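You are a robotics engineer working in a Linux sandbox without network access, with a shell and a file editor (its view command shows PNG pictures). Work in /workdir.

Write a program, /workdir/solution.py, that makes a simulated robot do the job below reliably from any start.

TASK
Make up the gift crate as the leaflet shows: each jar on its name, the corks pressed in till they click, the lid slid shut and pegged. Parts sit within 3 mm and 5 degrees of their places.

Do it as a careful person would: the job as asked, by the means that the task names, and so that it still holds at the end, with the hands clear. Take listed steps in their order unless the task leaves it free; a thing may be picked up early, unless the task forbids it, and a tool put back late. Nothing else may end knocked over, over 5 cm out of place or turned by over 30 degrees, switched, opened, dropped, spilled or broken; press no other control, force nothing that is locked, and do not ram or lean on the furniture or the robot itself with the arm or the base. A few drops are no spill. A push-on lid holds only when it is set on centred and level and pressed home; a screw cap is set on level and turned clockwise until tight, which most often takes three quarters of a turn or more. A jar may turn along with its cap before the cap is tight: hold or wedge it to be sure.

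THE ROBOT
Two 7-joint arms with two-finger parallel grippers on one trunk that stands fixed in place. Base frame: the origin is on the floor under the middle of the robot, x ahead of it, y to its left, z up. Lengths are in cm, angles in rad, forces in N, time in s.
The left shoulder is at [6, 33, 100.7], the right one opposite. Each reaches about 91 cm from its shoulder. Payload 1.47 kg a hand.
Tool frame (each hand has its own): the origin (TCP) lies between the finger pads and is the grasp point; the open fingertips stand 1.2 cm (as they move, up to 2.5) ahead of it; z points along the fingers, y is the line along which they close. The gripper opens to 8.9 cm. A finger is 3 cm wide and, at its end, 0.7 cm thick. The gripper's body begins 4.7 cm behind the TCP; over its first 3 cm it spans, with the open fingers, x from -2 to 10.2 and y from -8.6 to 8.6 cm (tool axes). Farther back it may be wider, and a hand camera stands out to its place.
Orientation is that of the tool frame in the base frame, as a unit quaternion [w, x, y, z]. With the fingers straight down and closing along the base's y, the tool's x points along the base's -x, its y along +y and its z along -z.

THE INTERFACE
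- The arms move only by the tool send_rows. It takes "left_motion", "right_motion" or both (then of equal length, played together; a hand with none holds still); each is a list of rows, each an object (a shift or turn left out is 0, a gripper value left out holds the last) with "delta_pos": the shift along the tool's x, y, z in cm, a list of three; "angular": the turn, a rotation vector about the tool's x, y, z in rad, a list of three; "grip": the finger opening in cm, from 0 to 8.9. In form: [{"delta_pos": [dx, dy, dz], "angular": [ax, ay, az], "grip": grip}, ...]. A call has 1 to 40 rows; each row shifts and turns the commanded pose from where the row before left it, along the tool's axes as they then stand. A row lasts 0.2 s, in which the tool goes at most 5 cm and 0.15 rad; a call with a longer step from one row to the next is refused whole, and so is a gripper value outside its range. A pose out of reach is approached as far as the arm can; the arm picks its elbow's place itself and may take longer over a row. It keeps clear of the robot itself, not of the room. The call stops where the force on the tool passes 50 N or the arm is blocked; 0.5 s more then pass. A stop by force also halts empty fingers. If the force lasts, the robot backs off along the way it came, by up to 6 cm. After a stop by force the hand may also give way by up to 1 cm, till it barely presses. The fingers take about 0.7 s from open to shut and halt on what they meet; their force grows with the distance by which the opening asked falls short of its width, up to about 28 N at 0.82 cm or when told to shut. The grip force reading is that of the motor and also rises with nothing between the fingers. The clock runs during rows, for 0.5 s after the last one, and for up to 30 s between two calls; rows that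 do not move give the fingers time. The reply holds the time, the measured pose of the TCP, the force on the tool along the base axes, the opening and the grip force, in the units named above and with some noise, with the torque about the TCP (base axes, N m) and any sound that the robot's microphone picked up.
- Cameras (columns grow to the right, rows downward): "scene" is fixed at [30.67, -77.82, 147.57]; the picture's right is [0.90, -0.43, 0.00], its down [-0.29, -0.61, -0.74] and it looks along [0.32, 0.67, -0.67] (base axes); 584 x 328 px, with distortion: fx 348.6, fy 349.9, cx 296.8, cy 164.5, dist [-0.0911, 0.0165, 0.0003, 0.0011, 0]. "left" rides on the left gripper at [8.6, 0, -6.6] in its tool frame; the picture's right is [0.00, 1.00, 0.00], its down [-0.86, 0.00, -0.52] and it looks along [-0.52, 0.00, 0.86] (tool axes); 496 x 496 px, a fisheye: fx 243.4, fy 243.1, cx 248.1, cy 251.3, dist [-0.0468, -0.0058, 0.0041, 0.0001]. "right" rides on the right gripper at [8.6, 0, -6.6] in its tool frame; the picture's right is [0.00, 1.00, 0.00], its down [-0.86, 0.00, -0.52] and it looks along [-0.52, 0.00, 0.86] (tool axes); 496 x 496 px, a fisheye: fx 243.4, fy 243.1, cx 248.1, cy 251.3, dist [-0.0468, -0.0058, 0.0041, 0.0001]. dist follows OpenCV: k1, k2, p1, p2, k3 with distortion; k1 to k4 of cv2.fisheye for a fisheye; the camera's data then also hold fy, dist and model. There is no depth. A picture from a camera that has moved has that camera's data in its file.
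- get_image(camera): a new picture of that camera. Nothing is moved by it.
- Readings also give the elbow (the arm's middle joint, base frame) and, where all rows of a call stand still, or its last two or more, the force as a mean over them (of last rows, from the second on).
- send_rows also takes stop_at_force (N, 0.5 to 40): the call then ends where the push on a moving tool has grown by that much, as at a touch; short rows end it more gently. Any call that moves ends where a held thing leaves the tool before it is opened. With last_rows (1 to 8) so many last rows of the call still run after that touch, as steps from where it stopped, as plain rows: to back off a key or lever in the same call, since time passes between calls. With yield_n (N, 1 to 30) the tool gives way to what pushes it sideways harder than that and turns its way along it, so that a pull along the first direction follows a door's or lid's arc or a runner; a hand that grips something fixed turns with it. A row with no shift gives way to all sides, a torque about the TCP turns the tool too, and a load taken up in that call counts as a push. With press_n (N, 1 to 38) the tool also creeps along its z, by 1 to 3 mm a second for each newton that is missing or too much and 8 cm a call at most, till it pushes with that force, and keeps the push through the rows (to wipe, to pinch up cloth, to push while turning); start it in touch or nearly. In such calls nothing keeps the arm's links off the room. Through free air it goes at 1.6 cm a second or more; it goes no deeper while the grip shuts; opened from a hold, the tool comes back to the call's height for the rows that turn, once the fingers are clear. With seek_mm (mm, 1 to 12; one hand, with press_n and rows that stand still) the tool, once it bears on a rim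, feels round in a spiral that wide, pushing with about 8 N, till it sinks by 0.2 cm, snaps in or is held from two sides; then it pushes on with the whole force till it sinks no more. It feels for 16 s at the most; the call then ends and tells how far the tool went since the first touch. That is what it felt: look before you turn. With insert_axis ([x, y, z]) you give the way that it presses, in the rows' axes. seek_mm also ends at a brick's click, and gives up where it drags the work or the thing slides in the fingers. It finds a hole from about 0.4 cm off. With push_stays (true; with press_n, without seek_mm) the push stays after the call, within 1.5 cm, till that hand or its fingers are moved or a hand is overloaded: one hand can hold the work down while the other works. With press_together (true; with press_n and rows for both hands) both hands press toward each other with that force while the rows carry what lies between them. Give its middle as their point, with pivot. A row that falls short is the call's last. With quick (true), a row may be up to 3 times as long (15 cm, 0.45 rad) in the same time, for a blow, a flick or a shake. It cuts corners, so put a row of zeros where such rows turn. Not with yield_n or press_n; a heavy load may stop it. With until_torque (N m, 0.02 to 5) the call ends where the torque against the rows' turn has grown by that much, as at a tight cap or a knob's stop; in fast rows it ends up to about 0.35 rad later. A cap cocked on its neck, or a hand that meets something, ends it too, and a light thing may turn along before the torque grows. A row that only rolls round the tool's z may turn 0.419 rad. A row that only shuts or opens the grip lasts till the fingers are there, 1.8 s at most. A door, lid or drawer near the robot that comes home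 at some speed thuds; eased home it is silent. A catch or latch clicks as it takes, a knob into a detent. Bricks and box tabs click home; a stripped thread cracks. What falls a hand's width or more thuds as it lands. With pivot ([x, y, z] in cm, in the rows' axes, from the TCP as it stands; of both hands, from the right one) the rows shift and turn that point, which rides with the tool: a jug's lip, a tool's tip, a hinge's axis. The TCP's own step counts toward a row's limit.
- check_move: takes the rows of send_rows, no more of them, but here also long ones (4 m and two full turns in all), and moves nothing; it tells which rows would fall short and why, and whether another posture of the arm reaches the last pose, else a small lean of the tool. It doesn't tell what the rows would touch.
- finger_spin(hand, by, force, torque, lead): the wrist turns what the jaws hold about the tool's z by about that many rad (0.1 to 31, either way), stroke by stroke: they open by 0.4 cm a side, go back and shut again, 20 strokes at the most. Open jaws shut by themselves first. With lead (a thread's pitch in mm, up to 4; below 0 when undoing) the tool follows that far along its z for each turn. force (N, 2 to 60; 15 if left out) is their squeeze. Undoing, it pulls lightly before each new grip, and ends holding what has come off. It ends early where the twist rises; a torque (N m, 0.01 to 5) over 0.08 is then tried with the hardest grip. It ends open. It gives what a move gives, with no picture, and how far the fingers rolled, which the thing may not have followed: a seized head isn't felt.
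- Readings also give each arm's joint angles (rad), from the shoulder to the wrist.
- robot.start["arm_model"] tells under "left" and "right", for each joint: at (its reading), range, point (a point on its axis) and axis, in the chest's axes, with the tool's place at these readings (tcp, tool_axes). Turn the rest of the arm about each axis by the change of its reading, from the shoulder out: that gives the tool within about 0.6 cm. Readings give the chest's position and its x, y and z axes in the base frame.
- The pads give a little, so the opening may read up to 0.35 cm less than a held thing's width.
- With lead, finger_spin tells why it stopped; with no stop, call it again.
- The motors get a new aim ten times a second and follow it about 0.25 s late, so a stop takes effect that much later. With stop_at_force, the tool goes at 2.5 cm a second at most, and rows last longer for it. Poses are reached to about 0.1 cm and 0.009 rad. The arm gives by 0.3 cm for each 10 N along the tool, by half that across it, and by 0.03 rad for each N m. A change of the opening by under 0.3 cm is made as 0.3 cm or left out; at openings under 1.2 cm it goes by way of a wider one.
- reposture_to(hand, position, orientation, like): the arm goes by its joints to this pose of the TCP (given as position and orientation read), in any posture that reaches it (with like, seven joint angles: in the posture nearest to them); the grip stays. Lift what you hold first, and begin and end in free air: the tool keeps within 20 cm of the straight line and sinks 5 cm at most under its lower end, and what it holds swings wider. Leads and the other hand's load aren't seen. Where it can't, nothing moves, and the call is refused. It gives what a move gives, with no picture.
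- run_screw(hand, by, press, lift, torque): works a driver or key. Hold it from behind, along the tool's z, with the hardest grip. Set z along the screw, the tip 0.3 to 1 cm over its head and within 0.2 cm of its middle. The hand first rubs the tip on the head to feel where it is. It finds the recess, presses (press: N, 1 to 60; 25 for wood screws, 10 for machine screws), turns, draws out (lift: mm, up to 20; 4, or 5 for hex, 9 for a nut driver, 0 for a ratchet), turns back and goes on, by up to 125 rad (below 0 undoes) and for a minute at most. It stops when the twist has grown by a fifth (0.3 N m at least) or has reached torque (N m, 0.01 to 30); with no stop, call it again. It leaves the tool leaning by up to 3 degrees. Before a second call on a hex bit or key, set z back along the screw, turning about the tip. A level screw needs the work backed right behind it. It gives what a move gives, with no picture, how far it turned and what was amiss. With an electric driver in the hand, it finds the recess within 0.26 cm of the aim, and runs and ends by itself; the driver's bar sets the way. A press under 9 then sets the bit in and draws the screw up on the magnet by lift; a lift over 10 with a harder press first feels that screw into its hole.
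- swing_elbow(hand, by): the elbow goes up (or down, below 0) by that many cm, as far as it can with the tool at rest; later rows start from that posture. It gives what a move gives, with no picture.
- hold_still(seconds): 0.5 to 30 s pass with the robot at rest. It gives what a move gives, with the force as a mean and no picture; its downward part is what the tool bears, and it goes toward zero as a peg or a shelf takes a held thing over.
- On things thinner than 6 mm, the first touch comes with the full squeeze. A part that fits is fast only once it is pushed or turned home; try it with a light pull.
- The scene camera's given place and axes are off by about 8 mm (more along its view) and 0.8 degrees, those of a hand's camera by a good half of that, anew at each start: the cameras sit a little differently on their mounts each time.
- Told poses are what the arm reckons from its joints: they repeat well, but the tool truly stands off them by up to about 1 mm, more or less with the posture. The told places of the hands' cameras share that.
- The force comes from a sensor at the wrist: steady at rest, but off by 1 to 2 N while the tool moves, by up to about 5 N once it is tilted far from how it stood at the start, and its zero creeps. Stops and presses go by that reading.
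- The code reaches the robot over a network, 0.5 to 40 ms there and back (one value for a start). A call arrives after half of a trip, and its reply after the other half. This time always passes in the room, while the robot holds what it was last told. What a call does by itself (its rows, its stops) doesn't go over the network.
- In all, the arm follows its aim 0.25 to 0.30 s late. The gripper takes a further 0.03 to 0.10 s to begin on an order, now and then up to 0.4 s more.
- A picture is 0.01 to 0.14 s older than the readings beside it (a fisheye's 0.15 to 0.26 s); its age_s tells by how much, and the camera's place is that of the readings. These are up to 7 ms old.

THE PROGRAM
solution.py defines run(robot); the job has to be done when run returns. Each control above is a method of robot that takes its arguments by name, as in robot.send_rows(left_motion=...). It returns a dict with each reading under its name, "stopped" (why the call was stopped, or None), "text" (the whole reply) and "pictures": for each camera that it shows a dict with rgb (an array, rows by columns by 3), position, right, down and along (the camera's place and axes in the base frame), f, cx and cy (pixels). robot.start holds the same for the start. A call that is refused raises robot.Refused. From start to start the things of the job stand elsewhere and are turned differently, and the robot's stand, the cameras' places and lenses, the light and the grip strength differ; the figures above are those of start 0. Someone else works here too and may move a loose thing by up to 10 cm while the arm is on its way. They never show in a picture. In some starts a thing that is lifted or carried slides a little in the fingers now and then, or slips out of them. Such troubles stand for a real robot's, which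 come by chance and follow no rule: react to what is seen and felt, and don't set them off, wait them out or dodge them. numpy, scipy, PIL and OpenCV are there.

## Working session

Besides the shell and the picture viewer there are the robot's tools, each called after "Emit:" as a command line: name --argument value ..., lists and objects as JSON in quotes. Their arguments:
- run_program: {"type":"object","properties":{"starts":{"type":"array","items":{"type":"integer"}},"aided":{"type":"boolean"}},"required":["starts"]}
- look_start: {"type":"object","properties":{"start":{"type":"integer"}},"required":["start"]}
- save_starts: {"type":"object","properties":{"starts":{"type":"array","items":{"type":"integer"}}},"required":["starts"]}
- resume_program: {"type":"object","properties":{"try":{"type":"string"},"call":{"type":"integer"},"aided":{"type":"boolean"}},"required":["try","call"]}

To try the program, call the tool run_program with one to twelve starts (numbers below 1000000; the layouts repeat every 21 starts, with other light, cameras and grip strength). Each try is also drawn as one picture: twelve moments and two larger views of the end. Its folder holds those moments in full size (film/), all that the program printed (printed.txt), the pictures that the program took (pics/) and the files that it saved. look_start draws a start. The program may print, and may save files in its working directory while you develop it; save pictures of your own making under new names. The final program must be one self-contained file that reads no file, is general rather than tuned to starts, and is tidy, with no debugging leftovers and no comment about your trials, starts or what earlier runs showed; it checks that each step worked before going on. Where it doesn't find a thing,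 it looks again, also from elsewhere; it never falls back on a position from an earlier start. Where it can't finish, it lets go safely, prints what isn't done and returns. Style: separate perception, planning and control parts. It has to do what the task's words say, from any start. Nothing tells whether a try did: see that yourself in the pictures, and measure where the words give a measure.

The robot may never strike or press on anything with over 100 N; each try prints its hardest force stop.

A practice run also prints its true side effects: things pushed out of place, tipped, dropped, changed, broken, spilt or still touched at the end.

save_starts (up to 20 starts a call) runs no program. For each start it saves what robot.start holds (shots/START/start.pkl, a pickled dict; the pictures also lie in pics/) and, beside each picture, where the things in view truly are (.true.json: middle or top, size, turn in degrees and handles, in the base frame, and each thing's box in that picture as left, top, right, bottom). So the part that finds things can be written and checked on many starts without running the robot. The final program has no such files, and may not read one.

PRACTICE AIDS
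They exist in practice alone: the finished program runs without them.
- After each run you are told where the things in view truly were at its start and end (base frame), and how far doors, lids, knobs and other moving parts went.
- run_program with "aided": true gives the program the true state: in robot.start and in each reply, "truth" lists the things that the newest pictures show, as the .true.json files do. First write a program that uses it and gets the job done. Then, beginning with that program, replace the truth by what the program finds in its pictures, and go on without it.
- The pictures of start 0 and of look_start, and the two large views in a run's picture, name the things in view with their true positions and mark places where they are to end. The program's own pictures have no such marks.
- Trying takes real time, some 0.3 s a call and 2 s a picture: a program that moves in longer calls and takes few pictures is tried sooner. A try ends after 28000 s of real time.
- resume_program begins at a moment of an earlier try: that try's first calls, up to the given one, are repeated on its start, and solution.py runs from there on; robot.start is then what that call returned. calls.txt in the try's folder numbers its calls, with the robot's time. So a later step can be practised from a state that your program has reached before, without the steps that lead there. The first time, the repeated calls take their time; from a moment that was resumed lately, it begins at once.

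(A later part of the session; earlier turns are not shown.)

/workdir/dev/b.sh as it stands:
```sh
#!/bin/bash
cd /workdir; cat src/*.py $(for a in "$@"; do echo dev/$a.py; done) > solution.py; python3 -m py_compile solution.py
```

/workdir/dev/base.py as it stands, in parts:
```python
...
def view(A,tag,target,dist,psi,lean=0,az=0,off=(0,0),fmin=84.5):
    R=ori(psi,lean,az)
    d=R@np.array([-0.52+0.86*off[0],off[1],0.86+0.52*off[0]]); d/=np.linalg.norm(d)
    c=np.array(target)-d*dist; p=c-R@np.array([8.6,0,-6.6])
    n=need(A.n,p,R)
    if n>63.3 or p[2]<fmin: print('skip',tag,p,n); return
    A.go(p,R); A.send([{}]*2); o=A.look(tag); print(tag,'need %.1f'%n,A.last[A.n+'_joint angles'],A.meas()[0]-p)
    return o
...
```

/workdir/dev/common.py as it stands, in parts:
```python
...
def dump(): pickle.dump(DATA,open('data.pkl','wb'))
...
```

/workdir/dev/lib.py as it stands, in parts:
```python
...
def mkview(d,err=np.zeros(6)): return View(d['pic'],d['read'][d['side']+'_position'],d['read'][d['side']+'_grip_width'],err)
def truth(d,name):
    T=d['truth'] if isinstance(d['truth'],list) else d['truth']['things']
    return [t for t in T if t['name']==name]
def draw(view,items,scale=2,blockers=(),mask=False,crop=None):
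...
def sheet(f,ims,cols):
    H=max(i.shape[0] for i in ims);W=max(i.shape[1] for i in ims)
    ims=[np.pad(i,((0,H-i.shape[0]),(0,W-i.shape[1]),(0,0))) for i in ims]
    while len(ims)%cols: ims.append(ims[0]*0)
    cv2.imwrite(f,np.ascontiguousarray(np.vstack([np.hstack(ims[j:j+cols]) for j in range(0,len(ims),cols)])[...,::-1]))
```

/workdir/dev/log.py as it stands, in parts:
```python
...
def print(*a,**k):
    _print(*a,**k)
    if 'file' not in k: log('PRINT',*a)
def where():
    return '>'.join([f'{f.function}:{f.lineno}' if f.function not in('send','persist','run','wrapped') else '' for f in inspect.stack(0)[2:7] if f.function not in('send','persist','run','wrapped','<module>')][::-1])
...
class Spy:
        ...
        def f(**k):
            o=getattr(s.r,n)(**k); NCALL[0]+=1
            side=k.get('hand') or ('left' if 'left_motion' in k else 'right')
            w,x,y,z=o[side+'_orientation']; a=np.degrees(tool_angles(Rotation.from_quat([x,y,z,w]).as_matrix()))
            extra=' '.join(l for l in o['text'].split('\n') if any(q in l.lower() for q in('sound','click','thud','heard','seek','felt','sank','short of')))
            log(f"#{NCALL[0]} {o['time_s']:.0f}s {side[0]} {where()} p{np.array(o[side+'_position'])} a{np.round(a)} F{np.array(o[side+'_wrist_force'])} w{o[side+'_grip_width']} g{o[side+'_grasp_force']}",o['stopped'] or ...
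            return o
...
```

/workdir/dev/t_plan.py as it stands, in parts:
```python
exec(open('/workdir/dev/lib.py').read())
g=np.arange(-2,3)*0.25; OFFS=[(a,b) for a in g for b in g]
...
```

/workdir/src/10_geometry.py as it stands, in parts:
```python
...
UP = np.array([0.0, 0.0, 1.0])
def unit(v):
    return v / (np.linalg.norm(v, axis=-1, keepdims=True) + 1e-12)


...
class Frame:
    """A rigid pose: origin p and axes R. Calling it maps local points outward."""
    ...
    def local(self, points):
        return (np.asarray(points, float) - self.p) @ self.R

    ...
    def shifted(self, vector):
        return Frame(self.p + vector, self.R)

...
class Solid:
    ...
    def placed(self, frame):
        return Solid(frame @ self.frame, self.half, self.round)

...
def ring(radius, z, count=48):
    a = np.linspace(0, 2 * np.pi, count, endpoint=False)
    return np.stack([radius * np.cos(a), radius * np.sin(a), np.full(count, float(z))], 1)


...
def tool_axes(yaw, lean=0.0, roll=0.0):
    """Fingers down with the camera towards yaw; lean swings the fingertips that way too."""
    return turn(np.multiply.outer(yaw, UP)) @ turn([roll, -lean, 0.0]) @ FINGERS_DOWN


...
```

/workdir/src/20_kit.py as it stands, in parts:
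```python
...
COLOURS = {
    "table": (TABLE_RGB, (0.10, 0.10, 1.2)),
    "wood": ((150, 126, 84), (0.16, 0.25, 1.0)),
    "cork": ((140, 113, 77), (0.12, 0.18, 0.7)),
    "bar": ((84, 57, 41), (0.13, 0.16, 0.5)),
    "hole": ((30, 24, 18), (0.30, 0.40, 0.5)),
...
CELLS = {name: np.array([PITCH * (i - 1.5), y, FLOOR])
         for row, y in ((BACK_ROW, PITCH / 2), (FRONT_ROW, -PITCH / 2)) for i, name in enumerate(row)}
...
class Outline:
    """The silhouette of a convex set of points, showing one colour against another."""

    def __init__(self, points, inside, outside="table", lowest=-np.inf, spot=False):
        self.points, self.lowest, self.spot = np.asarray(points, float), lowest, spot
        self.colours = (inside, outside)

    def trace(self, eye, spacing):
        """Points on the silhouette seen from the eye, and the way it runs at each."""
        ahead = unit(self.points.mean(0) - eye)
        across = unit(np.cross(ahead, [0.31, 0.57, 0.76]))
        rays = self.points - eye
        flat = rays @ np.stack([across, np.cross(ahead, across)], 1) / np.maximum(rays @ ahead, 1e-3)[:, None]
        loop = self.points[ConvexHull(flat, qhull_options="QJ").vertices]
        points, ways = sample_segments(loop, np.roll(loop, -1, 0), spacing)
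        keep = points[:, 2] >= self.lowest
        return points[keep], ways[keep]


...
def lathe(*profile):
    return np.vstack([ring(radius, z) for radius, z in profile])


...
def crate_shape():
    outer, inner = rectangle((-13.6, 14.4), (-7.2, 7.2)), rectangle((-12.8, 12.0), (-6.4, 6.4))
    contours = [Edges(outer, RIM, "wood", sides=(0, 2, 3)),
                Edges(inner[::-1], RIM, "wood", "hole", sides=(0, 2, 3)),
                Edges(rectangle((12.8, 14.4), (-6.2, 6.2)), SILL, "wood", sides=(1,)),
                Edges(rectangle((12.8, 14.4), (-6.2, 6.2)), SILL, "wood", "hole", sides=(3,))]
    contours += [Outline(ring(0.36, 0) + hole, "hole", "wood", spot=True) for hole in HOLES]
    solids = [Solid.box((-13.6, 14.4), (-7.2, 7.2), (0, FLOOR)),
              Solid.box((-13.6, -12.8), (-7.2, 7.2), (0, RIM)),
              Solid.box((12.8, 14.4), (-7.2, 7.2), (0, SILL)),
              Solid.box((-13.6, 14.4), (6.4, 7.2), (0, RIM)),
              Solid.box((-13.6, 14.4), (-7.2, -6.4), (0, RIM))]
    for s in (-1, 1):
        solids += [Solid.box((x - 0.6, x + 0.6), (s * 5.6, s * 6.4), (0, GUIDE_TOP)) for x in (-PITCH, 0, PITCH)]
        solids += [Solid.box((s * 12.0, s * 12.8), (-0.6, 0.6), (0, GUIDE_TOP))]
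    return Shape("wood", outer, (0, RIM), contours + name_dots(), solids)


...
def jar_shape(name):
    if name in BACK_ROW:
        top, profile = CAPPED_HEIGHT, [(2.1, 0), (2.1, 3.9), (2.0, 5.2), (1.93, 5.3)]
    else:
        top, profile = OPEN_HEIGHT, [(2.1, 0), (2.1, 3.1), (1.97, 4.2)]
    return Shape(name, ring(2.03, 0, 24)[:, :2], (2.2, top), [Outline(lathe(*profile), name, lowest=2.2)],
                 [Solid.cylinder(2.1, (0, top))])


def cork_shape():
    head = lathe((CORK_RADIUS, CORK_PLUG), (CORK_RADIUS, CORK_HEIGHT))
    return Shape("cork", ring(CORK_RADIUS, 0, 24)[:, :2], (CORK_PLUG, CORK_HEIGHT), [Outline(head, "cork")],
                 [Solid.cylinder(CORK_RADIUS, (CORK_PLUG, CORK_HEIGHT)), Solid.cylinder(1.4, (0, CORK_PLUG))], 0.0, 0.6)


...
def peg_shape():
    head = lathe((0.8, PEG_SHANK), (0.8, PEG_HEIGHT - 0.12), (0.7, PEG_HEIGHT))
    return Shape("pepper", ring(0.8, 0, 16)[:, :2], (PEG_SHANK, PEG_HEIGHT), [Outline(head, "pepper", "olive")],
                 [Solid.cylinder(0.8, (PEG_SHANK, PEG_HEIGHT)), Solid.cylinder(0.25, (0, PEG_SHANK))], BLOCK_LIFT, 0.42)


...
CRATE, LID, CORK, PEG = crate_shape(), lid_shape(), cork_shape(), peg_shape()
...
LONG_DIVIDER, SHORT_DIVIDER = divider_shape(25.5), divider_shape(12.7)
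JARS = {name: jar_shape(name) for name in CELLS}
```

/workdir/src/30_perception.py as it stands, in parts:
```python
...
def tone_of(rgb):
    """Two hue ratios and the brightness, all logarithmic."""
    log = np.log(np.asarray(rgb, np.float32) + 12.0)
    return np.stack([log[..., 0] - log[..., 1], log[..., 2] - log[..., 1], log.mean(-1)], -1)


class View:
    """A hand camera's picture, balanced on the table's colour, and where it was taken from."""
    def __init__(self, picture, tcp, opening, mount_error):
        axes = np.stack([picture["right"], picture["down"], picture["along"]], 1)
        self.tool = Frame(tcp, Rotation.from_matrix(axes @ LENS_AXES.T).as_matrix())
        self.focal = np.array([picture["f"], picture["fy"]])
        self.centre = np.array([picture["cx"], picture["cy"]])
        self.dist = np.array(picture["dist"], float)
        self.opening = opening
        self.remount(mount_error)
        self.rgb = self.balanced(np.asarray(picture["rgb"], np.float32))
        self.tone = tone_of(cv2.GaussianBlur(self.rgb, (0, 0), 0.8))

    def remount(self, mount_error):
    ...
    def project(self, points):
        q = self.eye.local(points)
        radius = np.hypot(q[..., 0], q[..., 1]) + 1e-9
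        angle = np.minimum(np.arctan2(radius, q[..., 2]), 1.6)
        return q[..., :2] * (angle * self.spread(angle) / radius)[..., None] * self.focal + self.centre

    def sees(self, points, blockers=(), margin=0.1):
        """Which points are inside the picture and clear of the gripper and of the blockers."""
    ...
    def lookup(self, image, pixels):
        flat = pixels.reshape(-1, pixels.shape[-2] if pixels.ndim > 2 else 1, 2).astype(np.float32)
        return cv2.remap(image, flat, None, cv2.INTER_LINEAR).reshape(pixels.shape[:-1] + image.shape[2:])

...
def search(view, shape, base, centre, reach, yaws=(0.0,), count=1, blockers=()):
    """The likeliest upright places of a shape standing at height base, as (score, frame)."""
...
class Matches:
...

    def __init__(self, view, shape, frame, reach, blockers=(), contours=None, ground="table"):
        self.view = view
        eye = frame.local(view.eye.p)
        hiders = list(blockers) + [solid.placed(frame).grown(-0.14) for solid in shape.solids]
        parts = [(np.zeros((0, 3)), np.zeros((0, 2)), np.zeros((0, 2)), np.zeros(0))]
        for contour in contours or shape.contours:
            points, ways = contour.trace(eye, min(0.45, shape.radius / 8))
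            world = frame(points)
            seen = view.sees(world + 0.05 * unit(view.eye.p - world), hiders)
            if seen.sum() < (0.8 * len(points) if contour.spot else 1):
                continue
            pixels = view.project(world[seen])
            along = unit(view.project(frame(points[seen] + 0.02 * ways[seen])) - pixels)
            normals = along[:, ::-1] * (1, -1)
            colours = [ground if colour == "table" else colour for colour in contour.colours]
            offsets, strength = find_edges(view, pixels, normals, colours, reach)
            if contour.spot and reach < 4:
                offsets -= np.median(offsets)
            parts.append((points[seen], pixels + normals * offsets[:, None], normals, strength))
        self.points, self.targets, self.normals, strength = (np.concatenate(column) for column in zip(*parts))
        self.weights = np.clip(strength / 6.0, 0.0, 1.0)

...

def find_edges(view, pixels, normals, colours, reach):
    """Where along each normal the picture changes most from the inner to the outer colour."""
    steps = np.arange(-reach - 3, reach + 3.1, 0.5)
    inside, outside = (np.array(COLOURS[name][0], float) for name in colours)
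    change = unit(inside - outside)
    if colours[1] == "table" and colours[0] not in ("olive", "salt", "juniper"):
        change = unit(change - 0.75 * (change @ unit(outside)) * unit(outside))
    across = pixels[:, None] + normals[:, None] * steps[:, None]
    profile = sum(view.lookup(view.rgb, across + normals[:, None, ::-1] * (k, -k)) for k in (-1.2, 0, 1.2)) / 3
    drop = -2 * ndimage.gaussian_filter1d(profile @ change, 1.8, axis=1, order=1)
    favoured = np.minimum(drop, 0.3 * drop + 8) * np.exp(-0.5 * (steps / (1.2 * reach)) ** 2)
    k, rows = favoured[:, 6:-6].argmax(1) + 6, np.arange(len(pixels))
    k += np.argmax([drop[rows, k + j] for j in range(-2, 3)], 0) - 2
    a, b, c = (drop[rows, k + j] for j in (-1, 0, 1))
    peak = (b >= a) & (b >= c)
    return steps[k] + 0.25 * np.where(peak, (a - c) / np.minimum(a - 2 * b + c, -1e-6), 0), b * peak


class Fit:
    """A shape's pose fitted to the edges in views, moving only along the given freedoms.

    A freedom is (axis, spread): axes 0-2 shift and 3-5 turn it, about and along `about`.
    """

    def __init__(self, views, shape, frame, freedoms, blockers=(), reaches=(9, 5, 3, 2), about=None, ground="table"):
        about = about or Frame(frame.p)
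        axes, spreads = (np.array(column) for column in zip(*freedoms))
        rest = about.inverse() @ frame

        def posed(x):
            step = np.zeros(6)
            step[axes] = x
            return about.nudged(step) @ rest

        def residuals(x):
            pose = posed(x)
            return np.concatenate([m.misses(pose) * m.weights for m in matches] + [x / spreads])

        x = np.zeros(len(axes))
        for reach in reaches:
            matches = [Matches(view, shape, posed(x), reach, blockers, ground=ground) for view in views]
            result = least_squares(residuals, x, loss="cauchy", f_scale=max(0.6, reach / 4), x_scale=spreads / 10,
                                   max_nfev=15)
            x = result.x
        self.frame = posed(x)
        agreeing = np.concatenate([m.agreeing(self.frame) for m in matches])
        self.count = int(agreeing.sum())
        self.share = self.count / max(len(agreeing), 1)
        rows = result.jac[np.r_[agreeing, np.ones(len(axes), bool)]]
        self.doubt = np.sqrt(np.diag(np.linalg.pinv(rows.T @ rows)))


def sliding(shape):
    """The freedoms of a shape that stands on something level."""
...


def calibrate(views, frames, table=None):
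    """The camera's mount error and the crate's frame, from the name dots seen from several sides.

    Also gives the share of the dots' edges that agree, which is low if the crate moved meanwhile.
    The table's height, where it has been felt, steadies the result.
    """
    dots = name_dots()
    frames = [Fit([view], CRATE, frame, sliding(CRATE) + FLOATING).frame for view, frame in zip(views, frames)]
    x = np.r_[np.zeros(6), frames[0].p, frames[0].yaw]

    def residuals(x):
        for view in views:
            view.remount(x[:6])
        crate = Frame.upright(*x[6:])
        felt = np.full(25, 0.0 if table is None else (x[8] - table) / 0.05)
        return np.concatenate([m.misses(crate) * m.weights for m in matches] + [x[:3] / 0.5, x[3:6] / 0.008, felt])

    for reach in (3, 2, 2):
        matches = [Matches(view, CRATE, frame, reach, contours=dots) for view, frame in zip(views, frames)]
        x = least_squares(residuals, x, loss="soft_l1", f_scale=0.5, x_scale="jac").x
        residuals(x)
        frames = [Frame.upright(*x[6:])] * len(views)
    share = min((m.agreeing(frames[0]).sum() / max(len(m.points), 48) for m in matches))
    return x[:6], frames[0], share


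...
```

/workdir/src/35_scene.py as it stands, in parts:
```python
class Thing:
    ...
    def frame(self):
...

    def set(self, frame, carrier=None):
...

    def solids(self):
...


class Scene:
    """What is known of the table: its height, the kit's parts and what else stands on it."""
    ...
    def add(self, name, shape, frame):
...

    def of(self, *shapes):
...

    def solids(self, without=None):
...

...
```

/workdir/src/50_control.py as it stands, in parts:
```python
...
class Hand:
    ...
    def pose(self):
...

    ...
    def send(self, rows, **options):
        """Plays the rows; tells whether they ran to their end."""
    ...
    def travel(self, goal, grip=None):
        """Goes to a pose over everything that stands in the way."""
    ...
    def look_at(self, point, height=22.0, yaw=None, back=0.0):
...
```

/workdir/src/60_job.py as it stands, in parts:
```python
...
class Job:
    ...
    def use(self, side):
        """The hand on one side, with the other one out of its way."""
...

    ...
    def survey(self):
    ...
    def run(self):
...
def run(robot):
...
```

```bash
cd /workdir && cat >> dev/lib.py <<'E'
def load(run):
    if not run.startswith('runs/'): run=sorted(glob.glob(f'runs/*{run}'))[-1]
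    out=[]
    with open(run+'/data.pkl','rb') as f:
        while True:
            try: out.append(pickle.load(f))
            except EOFError: return out
def V(d):
    pic=dict(d['pic']); pic['rgb']=cv2.imdecode(pic['rgb'],1); return View(pic,d['p'],d['opening'],d['err'])
def shape_of(n): return {'crate':CRATE,'cork':CORK,'lid':LID,'long divider':LONG_DIVIDER,'short divider':SHORT_DIVIDER,'peg':PEG}.get(n) or JARS[n.split()[0]]
def S(d):
    sc=Scene()
    for n,p,R,packed in d['things']:
        t=sc.add(n,shape_of(n),Frame(p,R))
        if n=='crate': sc.crate=t
        if packed: t.set(Frame(p,R),sc.crate)
    if d['hold']: sc.held=min([t for t in sc.things if t.name==d['hold'][0]],key=lambda t:np.linalg.norm(t.frame.p-d['p']))
    return sc
def raw(v,scale=1): return cv2.resize(np.clip(v.rgb*1.2,0,255).astype(np.uint8),None,fx=scale,fy=scale,interpolation=cv2.INTER_CUBIC)
E
cat > dev/pv.py <<'E'
# pv.py run scale cols n1 n2 ... : show logged pictures
exec(open('/workdir/dev/lib.py').read())
D=load(sys.argv[1]); ims=[]
for n in sys.argv[4:]:
    im=raw(V(D[int(n)]),float(sys.argv[2])); cv2.putText(im,n,(5,20),0,0.7,(255,255,0),2); ims.append(im)
sheet('v/a.png',ims,int(sys.argv[3]))
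E
cat > dev/t.py <<'E'
exec(open('/workdir/dev/lib.py').read())
D=load('010_start1')
for d in D[:6]:
    v=V(d); print([(round(s,2),f.p,round(np.degrees(f.yaw))) for s,f in search(v,CRATE,74,(72,-4),12,np.radians(np.arange(-121,-60,3)),2)])
E
python3 dev/t.py
```

```text
[(0.75, array([71.9, -3.5, 74. ]), -91), (0.14, array([83.9, -3.5, 74. ]), -88)]
[(0.62, array([71.9, -3.5, 74. ]), -91), (0.11, array([83.9, -4.1, 74. ]), -94)]
[(0.58, array([71.9, -3.5, 74. ]), -91), (0.13, array([83.9, -3.5, 74. ]), -88)]
[(0.55, array([71.9, -3.5, 74. ]), -91), (0.11, array([83.9, -4.1, 74. ]), -94)]
[(0.66, array([71.9, -4.1, 74. ]), -91), (0.11, array([83.9, -4.7, 74. ]), -94)]
[(0.42, array([71.9, -3.5, 74. ]), -91), (0.05, array([83.3, -5.3, 74. ]), -100)]
```

```bash
cd /workdir && sed -i 's/return Shape("wood", outer, (0, RIM), contours + name_dots(), solids)/return Shape("wood", outer, (0, RIM), contours + name_dots(), solids, min_score=0.28)/' src/20_kit.py && dev/b.sh log; python3 -m pyflakes solution.py 2>&1 | head
```

```text
python3.13: No module named pyflakes
```

Emit:
run_program --starts '[1]' --aided true

```text
start 1: the program ran to its end; ended at 399 s after 203 calls; force stops 0; side effects: none; picture: runs/011_start1/film.png
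truly, at the start (base frame, cm): gift crate middle [71.7, -4.4, 77.7], turned -91.0 degrees; long divider middle [54.5, -3.1, 76.2], turned -85.0 degrees; short divider middle [56.9, -29.3, 76.2], turned 2.0 degrees; short divider middle [57.0, -33.7, 76.2], turned 2.0 degrees; short divider middle [57.2, -38.0, 76.2], turned 2.0 degrees; pesto jar middle [82.6, 34.6, 76.6], turned -65.0 degrees; olive jar middle [85.7, 21.7, 76.6], turned -64.0 degrees; pepper jar middle [78.5, 24.0, 76.6], turned -97.0 degrees; honey jar middle [74.9, 15.7, 76.6], turned -105.0 degrees; salt jar middle [74.0, 33.4, 76.1], turned -101.0 degrees; chilli jar middle [66.7, 28.6, 76.1], turned -97.0 degrees; juniper jar middle [65.9, 21.0, 76.1], turned -94.0 degrees; saffron jar middle [67.3, 14.6, 76.1], turned -106.0 degrees; sliding lid middle [72.8, -37.5, 75.0], turned -92.0 degrees; lid peg middle [55.5, -49.2, 76.6], turned -89.0 degrees; lid peg middle [59.5, -49.2, 76.6], turned -89.0 degrees
truly, at the end (base frame, cm): gift crate middle [71.7, -4.5, 77.7], turned -90.0 degrees; long divider middle [71.8, -4.1, 76.4], turned -90.0 degrees; short divider middle [71.7, -10.5, 76.4], turned 0.0 degrees; short divider middle [71.8, 2.3, 76.4], turned 0.0 degrees; short divider middle [71.8, -4.1, 76.4], turned 0.0 degrees; pesto jar middle [74.9, 5.4, 77.2], turned -21.0 degrees; olive jar middle [85.7, 21.7, 76.6], turned -64.0 degrees; pepper jar middle [78.5, 24.0, 76.6], turned -97.0 degrees; honey jar middle [74.9, 15.7, 76.6], turned -105.0 degrees; salt jar middle [74.0, 33.4, 76.1], turned -101.0 degrees; chilli jar middle [66.7, 28.6, 76.1], turned -97.0 degrees; juniper jar middle [65.9, 21.0, 76.1], turned -94.0 degrees; sliding lid middle [72.8, -37.5, 75.0],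 turned -92.0 degrees; lid peg middle [55.5, -49.2, 76.6], turned -89.0 degrees; lid peg middle [59.5, -49.2, 76.6], turned -89.0 degrees; cork middle [55.5, 37.8, 75.0], turned -60.0 degrees
Trying again: the olive jar is no longer where it was.
Trying again: the olive jar is no longer where it was.
FAILED Mishap('the olive jar is no longer where it was') take call 203
cpu 17 pics 49
```

```bash
cd /workdir && L=runs/011_start1/log.txt; grep -n -A12 -m1 "calibrate \[" $L | cut -c1-170 | sed 's/survey:[0-9]*>//'; sed -n '/^#62 /,/^#82 /p' $L | cut -c1-180; echo; sed -n '/^#168 /,/^#192 /p' $L | cut -c1-180
```

```text
26:   calibrate [0.09 0.11 0.19] [-0.2   0.18 -0.33] [71.69 -4.05 74.09] sh1.00 () 0.6s
27-#15 31s r calibrate:1273>travel:1160>move:1149 p[64.89 -3.97 85.95] a[-1.  0. -0.] F[ 0.1 -0.1  0. ] w0.0 g22.9  
28-#16 33s r calibrate:1274>creep:1173 p[64.89 -3.95 84.36] a[-1. -0.  0.] F[-0.2 -0.1  0.2] w0.0 g22.6  
29-#17 36s r calibrate:1274>creep:1173 p[64.93 -3.92 83.92] a[-1. -0.  0.] F[-0.1 -0.2  0.5] w0.0 g22.8 stopped in row 12 (right hand): the force on the tool 
30-#18 37s r calibrate:1276>move:1149 p[64.81 -3.98 86.91] a[-1.  0. -0.] F[0.3 0.  0.2] w0.0 g22.6  
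31-   fit wood16 [71.72 -4.06 74.09] y-90.5 moved [-0.18 -0.22  0.09] n436 sh0.99 dbt0.02 gift crate err [ 0.05 -0.05]
32-   fit wood16 [71.69 -4.06 74.11] y-90.5 moved [-0.12 -0.19  0.11] n440 sh0.99 dbt0.01 gift crate err [ 0.01 -0.06]
33-   fit wood16 [71.7  -4.05 74.1 ] y-90.6 moved [ 0.18 -0.25  0.1 ] n379 sh0.99 dbt0.02 gift crate err [ 0.03 -0.03]
34-   fit wood16 [71.71 -4.02 74.11] y-90.5 moved [-0.19  0.15  0.11] n419 sh1.00 dbt0.01 gift crate err [ 0.01 -0.03]
35-   fit wood16 [71.68 -4.07 74.06] y-90.6 moved [-0.24 -0.16  0.06] n408 sh0.91 dbt0.01 gift crate err [-0.   -0.09]
36-   calibrate [0.09 0.11 0.19] [-0.19  0.18 -0.33] [71.69 -4.05 74.09] sh1.00 (np.float64(74.09413601349978),) 0.6s
37-#19 41s r use:1226>travel:1160>move:1149 p[ 58.27 -42.06  96.19] a[0. 6. 0.] F[0.2 0.4 0.3] w0.0 g22.8  
38-#20 45s l calibrate:1259>look:1198>travel:1160>move:1149 p[68.65 -3.59 93.07] a[-10.  28.   0.] F[ 0.2  0.2 -0.1] w8.87 g0.1  
#62 PIC 21 r fit_divider:1376>hover:1343>look:1199 held long divider off [-0.   -0.03  0.07] tilt 0
   fit wood16 [71.79 -4.07 74.  ] y-90.6 moved [0.06 0.09 0.  ] n331 sh0.96 dbt0.01 gift crate err [-0.01 -0.07]
#63 120s r fit_divider:1377>settle:1167>move:1149 p[71.73 -4.29 87.16] a[72.  5. -0.] F[-0.1  0.   0.4] w0.29 g24.8  
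#64 121s r fit_divider:1377>settle:1167>move:1149 p[71.65 -4.3  87.04] a[72.  5.  0.] F[0.1 0.  0.4] w0.29 g25.7  
#65 122s r fit_divider:1377>settle:1167>move:1149 p[71.75 -4.35 87.08] a[72.  5. -0.] F[-0.2  0.   0.6] w0.29 g25.1  
#66 125s r fit_divider:1378>creep:1173 p[71.67 -4.38 83.52] a[72.  5. -0.] F[-0.1 -0.2  0.8] w0.29 g24.7  
#67 128s r fit_divider:1378>creep:1173 p[71.84 -4.3  83.47] a[89.  5. -0.] F[0.1 0.  0.7] w0.29 g25.2  
#68 PIC 22 r fit_divider:1380>look:1199 held long divider off [ 0.02  0.05 -0.04] tilt 0
   fit wood16 [71.8  -4.05 74.  ] y-90.6 moved [0.01 0.02 0.  ] n268 sh0.98 dbt0.01 gift crate err [-0.   -0.05]
#69 129s r fit_divider:1381>settle:1167>move:1149 p[71.84 -4.3  83.47] a[89.  5. -0.] F[-0.1  0.   0.8] w0.29 g25.6  
#70 134s r fit_divider:1382>creep:1173 p[71.77 -4.28 79.54] a[89.  5. -0.] F[0.2 0.2 0.5] w0.29 g25.4  
#71 136s r fit_divider:1383>creep:1173 p[71.84 -4.28 79.13] a[89.  5.  0.] F[-1.9 -0.4  4.9] w0.29 g25.3  
#72 138s r fit_divider:1386>leave:1333>grip:1185 p[71.82 -4.29 79.13] a[89.  5.  0.] F[-0.2  0.   0.7] w1.59 g0.0  
#73 140s r fit_divider:1386>leave:1334>move:1149 p[71.78 -4.35 81.86] a[89.  5.  0.] F[ 0.4 -0.1  0.7] w1.59 g0.1  
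#74 141s r look_at:1203>look:1198>travel:1159>move:1149 p[71.75 -4.33 85.34] a[89.  5.  0.] F[0.  0.  0.8] w1.59 g0.0  
#75 145s r look_at:1203>look:1198>travel:1160>move:1149 p[ 49.7  -33.57  88.46] a[-0. 10.  0.] F[0.1 0.6 1.1] w8.87 g0.0  
#76 PIC 23 r fit_divider:1368>locate:1250>look_at:1203>look:1199 
   fit wood6 [ 56.98 -33.64  74.4 ] y2.3 moved [-0.08 -0.05  0.  ] n58 sh1.00 dbt0.08 short divider err [-0.02  0.06]
   plan_rigid right c0.4 [-3.21  0.    4.37] [0. 5. 0.] to [71.87  2.35 74.6 ] 0.0s
#77 146s r take:1316>look:1198>travel:1160>move:1149 p[ 53.74 -33.81  83.09] a[ 3.  5. -0.] F[0.  0.1 1. ] w1.97 g0.1  
#78 PIC 24 r fit_divider:1374>take:1316>look:1199 
   fit wood6 [ 57.   -33.69  74.4 ] y2.3 moved [0.17 0.09 0.  ] n58 sh1.00 dbt0.05 short divider err [-0.    0.01]
#79 148s r fit_divider:1374>take:1319>settle:1167>move:1149 p[ 53.83 -33.77  81.7 ] a[2. 5. 0.] F[-0.1  0.1  1.1] w1.97 g0.0  
#80 150s r fit_divider:1374>take:1319>settle:1167>move:1149 p[ 53.72 -33.8   81.71] a[ 3.  5. -0.] F[-0.2  0.3  0.7] w1.97 g0.1  
#81 151s r fit_divider:1374>take:1319>settle:1167>move:1149 p[ 53.86 -33.86  81.6 ] a[ 2.  5. -0.] F[0.1 0.3 1. ] w1.97 g0.1  
#82 154s r fit_divider:1374>take:1320>creep:1173 p[ 53.71 -33.84  78.95] a[ 3.  5. -0.] F[0.3 0.2 0.7] w1.97 g0.1  

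#168 324s l pack_jar:1446>centre_jar:1470>creep:1173 p[71.72  3.67 81.68] a[-82.  10.   0.] F[0.1 0.3 0.1] w0.0 g22.9  
#169 326s l pack_jar:1446>centre_jar:1471>move:1149 p[70.73  3.47 81.65] a[-82.  10.  -0.] F[ 0.3  0.3 -0.3] w0.0 g23.1  
#170 328s l pack_jar:1446>centre_jar:1472>move:1149 p[70.69  3.46 85.13] a[-82.  10.  -0.] F[ 0.2  0.2 -0.1] w0.0 g22.8  
#171 331s l look_at:1203>look:1198>travel:1160>move:1149 p[67.07  6.68 86.69] a[-11.  10.  -0.] F[0.2 0.1 0. ] w8.87 g0.1  
#172 PIC 40 l pack_jar:1446>centre_jar:1458>measure_jar:1450>look_at:1203>look:1199 
   fit wood16 [71.65 -4.28 74.  ] y-90.4 moved [-0.02 -0.01  0.  ] n314 sh0.99 dbt0.01 gift crate err [-0.05 -0.18]
   fit pesto2 [74.15  5.17 74.6 ] y-90.4 moved [-0.1  -0.04  0.  ] n12 sh0.24 dbt0.05 pesto jar err [-0.75 -0.23]
   plan_nudge left c0.2 [-80.15  10.    -0.  ] [1.12 0.19 0.  ] 0.0s
#173 335s l pack_jar:1446>centre_jar:1468>travel:1160>move:1149 p[70.63  3.31 85.12] a[-80.  10.   0.] F[0.2 0.5 0. ] w0.0 g22.8  
#174 338s l pack_jar:1446>centre_jar:1469>creep:1173 p[70.66  3.35 81.58] a[-80.  10.  -0.] F[0.3 0.2 0. ] w0.0 g22.8  
#175 342s l pack_jar:1446>centre_jar:1470>creep:1173 p[71.66  3.56 81.63] a[-80.  10.   0.] F[ 0.3  0.1 -0.3] w0.0 g22.5  
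#176 344s l pack_jar:1446>centre_jar:1471>move:1149 p[70.76  3.36 81.65] a[-80.  10.   0.] F[ 0.3 -0.2 -0.5] w0.0 g23.1  
#177 346s l pack_jar:1446>centre_jar:1472>move:1149 p[70.73  3.36 85.17] a[-80.  10.   0.] F[ 0.3  0.  -0.5] w0.0 g22.7  
#178 350s l look_at:1203>look:1198>travel:1160>move:1149 p[66.98  6.52 86.71] a[-11.   9.   0.] F[ 0.1 -0.2 -0.4] w8.87 g0.0  
#179 PIC 41 l pack_jar:1446>centre_jar:1458>measure_jar:1450>look_at:1203>look:1199 
   fit wood16 [71.67 -4.28 74.  ] y-90.4 moved [0.01 0.   0.  ] n312 sh1.00 dbt0.01 gift crate err [-0.04 -0.18]
   fit pesto2 [74.16  4.57 74.6 ] y-90.4 moved [ 0.   -0.59  0.  ] n15 sh0.25 dbt0.05 pesto jar err [-0.74 -0.83]
   plan_nudge left c0.2 [-46.61  10.    -0.  ] [1.02 0.97 0.  ] 0.0s
#180 352s l pack_jar:1446>centre_jar:1468>travel:1160>move:1149 p[72.27  1.23 85.17] a[-47.  10.   0.] F[ 0.3  0.2 -0.1] w0.0 g23.1  
#181 356s l pack_jar:1446>centre_jar:1469>creep:1173 p[72.2   1.12 81.62] a[-46.  10.  -0.] F[ 0.2  0.  -0.2] w0.0 g23.1  
#182 361s l pack_jar:1446>centre_jar:1470>creep:1173 p[73.29  2.18 81.63] a[-46.  10.   0.] F[ 0.3  0.  -0.2] w0.0 g22.9  
#183 363s l pack_jar:1446>centre_jar:1471>move:1149 p[72.29  1.1  81.62] a[-47.  10.  -0.] F[ 0.7 -0.1 -0.2] w0.0 g22.7  
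#184 365s l pack_jar:1446>centre_jar:1472>move:1149 p[72.28  1.1  85.15] a[-47.  10.  -0.] F[ 0.4  0.2 -0.3] w0.0 g22.5  
#185 368s l look_at:1203>look:1198>travel:1160>move:1149 p[66.99  6.02 86.74] a[-11.  10.   0.] F[ 0.3  0.  -0.4] w8.87 g0.1  
#186 PIC 42 l pack_jar:1446>centre_jar:1458>measure_jar:1450>look_at:1203>look:1199 
   fit wood16 [71.68 -4.29 74.  ] y-90.4 moved [ 0.01 -0.02  0.  ] n336 sh0.99 dbt0.01 gift crate err [-0.03 -0.19]
   fit pesto2 [74.17  4.46 74.6 ] y-90.4 moved [-0.01 -0.1   0.  ] n14 sh0.29 dbt0.04 pesto jar err [-0.73 -0.94]
   plan_nudge left c0.2 [-43.27  10.    -0.  ] [1.02 1.08 0.  ] 0.0s
#187 370s l pack_jar:1446>centre_jar:1468>travel:1160>move:1149 p[72.42  0.92 85.12] a[-43.  10.  -0.] F[0.5 0.  0. ] w0.0 g22.6  
#188 374s l pack_jar:1446>centre_jar:1469>creep:1173 p[72.41  0.94 81.57] a[-43.  10.   0.] F[ 0.4 -0.2 -0.5] w0.0 g22.9  
#189 379s l pack_jar:1446>centre_jar:1470>creep:1173 p[73.44  1.99 81.56] a[-43.  10.  -0.] F[ 0.4  0.1 -0.3] w0.0 g22.4  
#190 381s l pack_jar:1446>centre_jar:1471>move:1149 p[72.52  0.96 81.7 ] a[-43.  10.  -0.] F[ 0.7  0.  -0.3] w0.0 g22.7  
#191 383s l pack_jar:1446>centre_jar:1472>move:1149 p[72.49  0.95 85.18] a[-43.  10.  -0.] F[ 0.3 -0.1 -0.7] w0.0 g22.0  
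#192 386s l look_at:1203>look:1198>travel:1160>move:1149 p[78.58 22.   88.14] a[-4. 10.  0.] F[0.3 0.1 0. ] w8.87 g0.1  
```

```bash
cd /workdir && L=runs/011_start1/log.txt; grep -A2 "PIC 3[5-8]\|PIC 4[34]" $L | cut -c1-170; rm -f v/a.png; python3 dev/pv.py 011_start1 1 3 22 36 37 38 39 44
```

```text
#144 PIC 35 l pack_jar:1438>fetch:1421>locate:1250>look_at:1203>look:1199 
   fit pesto2 [82.73 34.44 74.  ] y0.0 moved [ 0.09 -0.11  0.  ] n29 sh0.59 dbt0.04 pesto jar err [ 0.13 -0.16]
#145 277s l look_at:1203>look:1198>travel:1160>move:1149 p[72.56 33.98 90.04] a[ 0. 10. -0.] F[ 0.2 -0.2  0.3] w8.87 g0.0  
#146 PIC 36 l fetch:1421>locate:1253>find:1239>look_at:1203>look:1199 
   fit pesto2 [82.64 34.46 74.  ] y0.0 moved [0.07 0.09 0.  ] n63 sh1.00 dbt0.03 pesto jar err [ 0.04 -0.14]
   plan_transfer left c1.7 ln40 s+0.0 d1.4 y0>45 off[0. 0.] dr0.00 0.3s
--
#148 PIC 37 l pack_jar:1438>fetch:1423>take_round:1412>take:1316>look:1199 
   fit pesto2 [82.65 34.52 74.  ] y0.0 moved [ 0.04 -0.11  0.  ] n43 sh0.72 dbt0.03 pesto jar err [ 0.05 -0.08]
#149 281s l take_round:1412>take:1319>settle:1167>move:1149 p[81.15 34.58 82.15] a[-0. 40.  0.] F[ 0.   0.4 -0.3] w5.48 g0.0  
--
#156 PIC 38 l pack_jar:1438>fetch:1427>hover:1343>look:1199 held pesto jar off [0.04 0.   0.06] tilt 0
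   fit wood16 [71.8  -3.97 74.  ] y-90.5 moved [ 0.03 -0.04  0.  ] n114 sh1.00 dbt0.02 gift crate err [-0.1  -0.07]
#157 297s l pack_jar:1439>settle:1167>move:1149 p[73.98  4.43 87.58] a[44. 40.  0.] F[-0.1  0.1 -1. ] w4.15 g27.7  
--
#193 PIC 43 l pack_jar:1438>fetch:1421>locate:1250>look_at:1203>look:1199 
   fit olive2 [85.7  21.57 74.  ] y0.0 moved [0.11 0.14 0.  ] n33 sh0.67 dbt0.04 olive jar err [-0.   -0.13]
   plan_transfer left c1.4 ln45 s-0.8 d1.1 y-7>30 off[0. 0.] dr0.00 0.2s
--
#195 PIC 44 l pack_jar:1438>fetch:1423>take_round:1412>take:1316>look:1199 
PRINT Trying again: the olive jar is no longer where it was.
#196 391s l look_at:1203>look:1198>travel:1160>move:1149 p[78.37 21.97 88.14] a[-4. 10.  0.] F[ 0.5 -0.1 -0.5] w8.87 g0.1  
```

View /workdir/v/a.png

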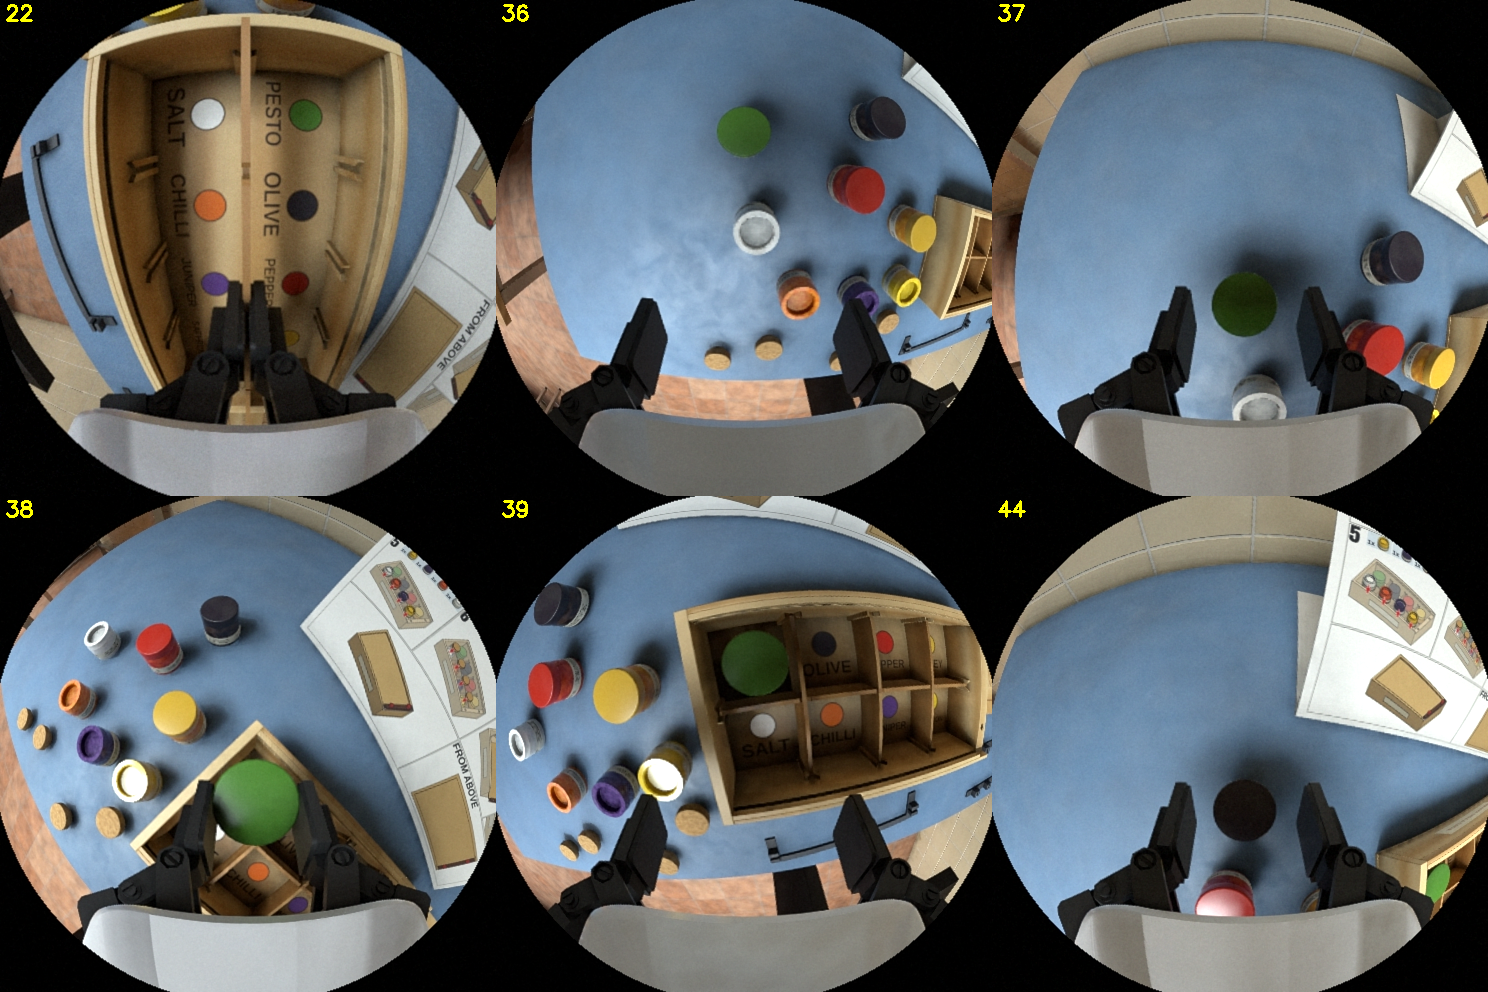

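```bash
cd /workdir && python3 - <<'E'
p='src/30_perception.py'; s=open(p).read()
a=s.index('def find_edges'); b=s.index('class Fit:')
s=s[:a]+'''def find_edges(view, pixels, normals, colours, reach):
    """Where along each normal the picture changes most from the inner to the outer colour, and how sharply.

    Without colours any sharp change counts, as shadows and glare turn the contrast either way.
    """
    steps = np.arange(-reach - 3, reach + 3.1, 0.5)
    across = pixels[:, None] + normals[:, None] * steps[:, None]
    profile = sum(view.lookup(view.rgb, across + normals[:, None, ::-1] * (k, -k)) for k in (-1.2, 0, 1.2)) / 3
    slope = -2 * ndimage.gaussian_filter1d(profile, 1.8, axis=1, order=1)
    if colours is None:
        drop = np.linalg.norm(slope, axis=-1) * 70 / (profile.mean((1, 2))[:, None] + 40) - 2.0
    else:
        inside, outside = (np.array(COLOURS[name][0], float) for name in colours)
        change = unit(inside - outside)
        if colours[1] == "table":
            change = unit(change - 0.75 * (change @ unit(outside)) * unit(outside))
        drop = slope @ change
    favoured = np.minimum(drop, 0.3 * drop + 8) * np.exp(-0.5 * (steps / (1.2 * reach)) ** 2)
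    k, rows = favoured[:, 6:-6].argmax(1) + 6, np.arange(len(pixels))
    k += np.argmax([drop[rows, k + j] for j in range(-2, 3)], 0) - 2
    a, b, c = (drop[rows, k + j] for j in (-1, 0, 1))
    peak = (b >= a) & (b >= c)
    return steps[k] + 0.25 * np.where(peak, (a - c) / np.minimum(a - 2 * b + c, -1e-6), 0), b * peak


def snap(view, shape, frame, reach, blockers=(), axes=np.eye(3)[:2]):
    """The shift of a round thing along two axes that lays its outline on the sharpest edges."""
    points, ways = shape.contours[0].trace(frame.local(view.eye.p), shape.radius / 8)
    seen = view.sees(frame(points), blockers)
    if seen.sum() < 8:
        return frame
    points, ways = frame(points[seen]), ways[seen] @ frame.R.T
    normals = unit(view.project(points + 0.02 * ways) - view.project(points))[:, ::-1] * (1, -1)
    grid = np.array(list(product(np.arange(-reach, reach + 0.01, 0.07), repeat=2)))
    pixels = view.project(points + (grid @ axes)[:, None])
    inner, outer = (view.lookup(view.smooth, pixels + side * normals) for side in (-1.0, 1.0))
    sharpness = np.linalg.norm(inner - outer, axis=-1) / ((inner + outer).mean(-1) + 80)
    score = np.minimum(sharpness, 0.1 + 0.1 * sharpness).mean(1) * (1 - 0.1 * (grid ** 2).sum(1) / reach ** 2)
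    return frame.shifted(grid[score.argmax()] @ axes)


'''+s[b:]
s=s.replace('''        self.tone = tone_of(cv2.GaussianBlur(self.rgb, (0, 0), 0.8))
''','''        self.smooth = cv2.GaussianBlur(self.rgb, (0, 0), 0.8)
        self.tone = tone_of(self.smooth)
''')
s=s.replace('''            colours = [ground if colour == "table" else colour for colour in contour.colours]
            offsets, strength = find_edges(view, pixels, normals, colours, reach)
''','''            offsets, strength = find_edges(view, pixels, normals, contour.colours, reach)
''')
s=s.replace(', contours=None, ground="table"):',', contours=None):').replace(', about=None, ground="table"):',', about=None):').replace(', ground=ground)',')')
s=s.replace('''def calibrate(''','''def fit_standing(view, shape, frame, reach, blockers=()):
    """Fits a thing that stands on something level, within about `reach` of the frame."""
    if shape.round:
        return Fit([view], shape, snap(view, shape, frame, reach, blockers), sliding(shape), blockers, (2, 2))
    return Fit([view], shape, frame, sliding(shape), blockers)


def calibrate(''')
open(p,'w').write(s)
p='src/20_kit.py'; s=open(p).read()
s=s.replace('''    """The silhouette of a convex set of points, showing one colour against another."""

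    def __init__(self, points, inside, outside="table", lowest=-np.inf, spot=False):''','''    """The silhouette of a convex set of points; it may be known to show one colour against another."""

    def __init__(self, points, inside=None, outside="table", lowest=-np.inf, spot=False):''')
s=s.replace('''spot
        self.colours = (inside, outside)

    def trace(self, eye, spacing):
        """Points''','''spot
        self.colours = (inside, outside) if inside else None

    def trace(self, eye, spacing):
        """Points''')
s=s.replace('Outline(lathe(*profile), name, lowest=2.2)','Outline(lathe(*profile), lowest=2.2)').replace('Outline(head, "cork")','Outline(head)').replace('Outline(head, "pepper", "olive")','Outline(head)')
open(p,'w').write(s)
E
cat > dev/t.py <<'E'
exec(open('/workdir/dev/lib.py').read())
cals=pickle.load(open('dev/cals.pkl','rb')); rng=np.random.default_rng(0)
R={n:[] for n in list(CELLS)+['peg']}; blank=[]
for f in sorted(glob.glob('runs/00[67]*/data.pkl')):
    D=pickle.load(open(f,'rb'))
    for d in D:
        if d['tag'] not in('ov1','ov3','ov2'): continue
        v=mkview(d,cals[f,d['side']][0])
        bl={n:[s.placed(Frame([*t['centre'][:2],74])) for t in truth(d,n+' jar') for s in JARS[n].solids] for n in CELLS}
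        for n in R:
            sh=JARS.get(n,PEG)
            for t in truth(d,n+' jar' if n!='peg' else 'lid peg'):
                c=np.array([*t['centre'][:2],74+sh.lift])
                if np.linalg.norm(c[:2]-v.eye.p[:2])>14 or v.sees(ring(sh.radius,sh.heights[1])+c).mean()<0.9: continue
                B=[s for k in bl if k!=n for s in bl[k]]
                ft=fit_standing(v,sh,Frame(c+[*rng.uniform(-.4,.4,2),0]),0.8,B); R[n].append((np.linalg.norm(ft.frame.p-c),ft.share))
        if d['side']=='left': blank+=[fit_standing(v,sh,Frame([x,y,74]),0.8).share for x,y,sh in((70,48,JARS['salt']),(80,47,CORK)) if v.sees(ring(2,4)+[x,y,74]).all()]
for n,r in R.items(): r=np.array(r); print(n,len(r),'err',np.percentile(r[:,0],(50,90,100)),'share',np.percentile(r[:,1],(0,10,50)))
print('blank',np.percentile(blank,(50,90,100)))
D=load('011_start1'); ims=[]
for k,n,c in((37,'pesto',(82.6,34.6,74)),(39,'pesto',(74.9,5.4,74.6)),(44,'olive',(85.7,21.7,74))):
    v=V(D[k]); sc=S(D[k]); j=sc.of(JARS[n])[0]; ft=fit_standing(v,JARS[n],Frame(c).shifted([.4,-.3,0]),0.9,sc.solids(j)); print(ft.frame.p-c,ft.share,ft.count)
    ims.append(draw(v,[(JARS[n],ft.frame)],4,sc.solids(j),crop=(ft.frame([0,0,5]),200)))
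sheet('v/a.png',ims,3)
E
rm -f v/a.png; python3 dev/t.py
```

```text
pesto 18 err [0.136 0.21  0.338] share [0.774 0.862 0.952]
olive 22 err [0.136 0.227 0.253] share [0.61  0.796 1.   ]
pepper 26 err [0.125 0.188 0.244] share [0.75  0.873 1.   ]
honey 15 err [0.192 0.254 0.419] share [0.865 0.98  1.   ]
salt 14 err [0.11  0.139 0.221] share [0.837 0.872 0.943]
chilli 27 err [0.121 0.17  0.194] share [0.837 0.896 0.978]
juniper 30 err [0.083 0.619 0.681] share [0.311 0.569 0.727]
saffron 13 err [0.099 0.271 0.542] share [0.698 0.913 0.978]
peg 3 err [0.074 0.09  0.094] share [1. 1. 1.]
blank [0. 0. 0.]
[ 0.022 -0.045  0.   ] 0.6666666666666666 40
[ 0.063 -0.076  0.   ] 0.6938775510204082 34
[ 0.015 -0.096  0.   ] 0.7551020408163265 37
```

```bash
cd /workdir && cat > dev/e2.py <<'E'
def run(robot):
    spy=Spy(robot); job=spy.job=Job(spy); job.survey(); sc=job.scene
    h=job.use('left'); rng=np.random.default_rng(1); out=[]
    for t in sc.of(*JARS.values())+sc.of(CORK)[:2]:
        top=t.frame.p+UP*t.shape.heights[1]
        h.look_at(top,14.0); h.look_at(top,13.0,None,9.0)
    h.travel(Frame([66,10,90],tool_axes(0,0.15)))
    for k in range(60):
        d=rng.normal(size=3)*[0,0.05,0.15,0.5,2][k%5]; p0=h.pose
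        rows=[{'delta_pos':(d@p0.R).tolist()}]+[{}]*(2 if k<30 else 6)
        h.send(rows); out.append((d,h.pose.p-p0.p))
    pickle.dump(out,open('servo.pkl','wb'))
    h=job.use('right')
    for t in sc.of(PEG):
        top=t.frame.p+UP*t.shape.heights[1]
        h.look_at(top,13.0); h.look_at(top,11.0,None,7.0)
E
dev/b.sh log e2
```

```text
(no output)
```

Emit:
run_program --starts '[9]' --aided true

```text
start 9: the program crashed; ended at 75 s after 46 calls; force stops 0; side effects: none; picture: runs/012_start9/film.png
truly, at the start (base frame, cm): gift crate middle [70.4, -4.8, 77.7], turned -87.0 degrees; long divider middle [57.7, -2.9, 76.2], turned -88.0 degrees; short divider middle [57.7, -28.3, 76.2], turned 3.0 degrees; short divider middle [57.9, -32.7, 76.2], turned 3.0 degrees; short divider middle [58.1, -37.1, 76.2], turned 3.0 degrees; pesto jar middle [76.9, 40.9, 76.6], turned -105.0 degrees; olive jar middle [82.0, 28.9, 76.6], turned -123.0 degrees; pepper jar middle [75.1, 23.7, 76.6], turned -99.0 degrees; honey jar middle [77.8, 16.4, 76.6], turned -63.0 degrees; salt jar middle [69.6, 37.1, 76.1], turned -99.0 degrees; chilli jar middle [70.2, 30.1, 76.1], turned -88.0 degrees; juniper jar middle [65.9, 22.9, 76.1], turned -74.0 degrees; saffron jar middle [70.5, 14.3, 76.1], turned -97.0 degrees; sliding lid middle [77.0, -38.3, 75.0], turned -90.0 degrees; lid peg middle [53.4, -43.8, 76.6], turned -92.0 degrees; lid peg middle [57.4, -43.9, 76.6], turned -92.0 degrees
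truly, at the end (base frame, cm): gift crate middle [70.4, -4.8, 77.7], turned -87.0 degrees; long divider middle [57.7, -2.9, 76.2], turned -88.0 degrees; short divider middle [57.7, -28.3, 76.2], turned 3.0 degrees; short divider middle [57.9, -32.7, 76.2], turned 3.0 degrees; short divider middle [58.1, -37.1, 76.2], turned 3.0 degrees; pesto jar middle [76.9, 40.9, 76.6], turned -105.0 degrees; olive jar middle [82.0, 28.9, 76.6], turned -123.0 degrees; pepper jar middle [75.1, 23.7, 76.6], turned -99.0 degrees; honey jar middle [77.8, 16.4, 76.6], turned -63.0 degrees; salt jar middle [69.6, 37.1, 76.1], turned -99.0 degrees; chilli jar middle [70.2, 30.1, 76.1], turned -88.0 degrees; juniper jar middle [65.9, 22.9, 76.1], turned -74.0 degrees; saffron jar middle [70.5, 14.3, 76.1], turned -97.0 degrees; sliding lid middle [77.0, -38.3, 75.0], turned -90.0 degrees; lid peg middle [53.4, -43.8, 76.6], turned -92.0 degrees; lid peg middle [57.4, -43.9, 76.6], turned -92.0 degrees
Trying again: the crate is not in every view.
Trying again: the crate is not in every view.
Traceback (most recent call last):
  File "solution.py", line 1649, in run
    spy=Spy(robot); job=spy.job=Job(spy); job.survey(); sc=job.scene
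                                          ~~~~~~~~~~^^
  File "solution.py", line 1320, in survey
    self.persist(self.calibrate, self.use(side))
    ~~~~~~~~~~~~^^^^^^^^^^^^^^^^^^^^^^^^^^^^^^^^
  File "solution.py", line 1565, in persist
    return step(*arguments)
  File "solution.py", line 1294, in calibrate
    raise Mishap("the crate is not in every view")
<run_path>.Mishap: the crate is not in every view
```

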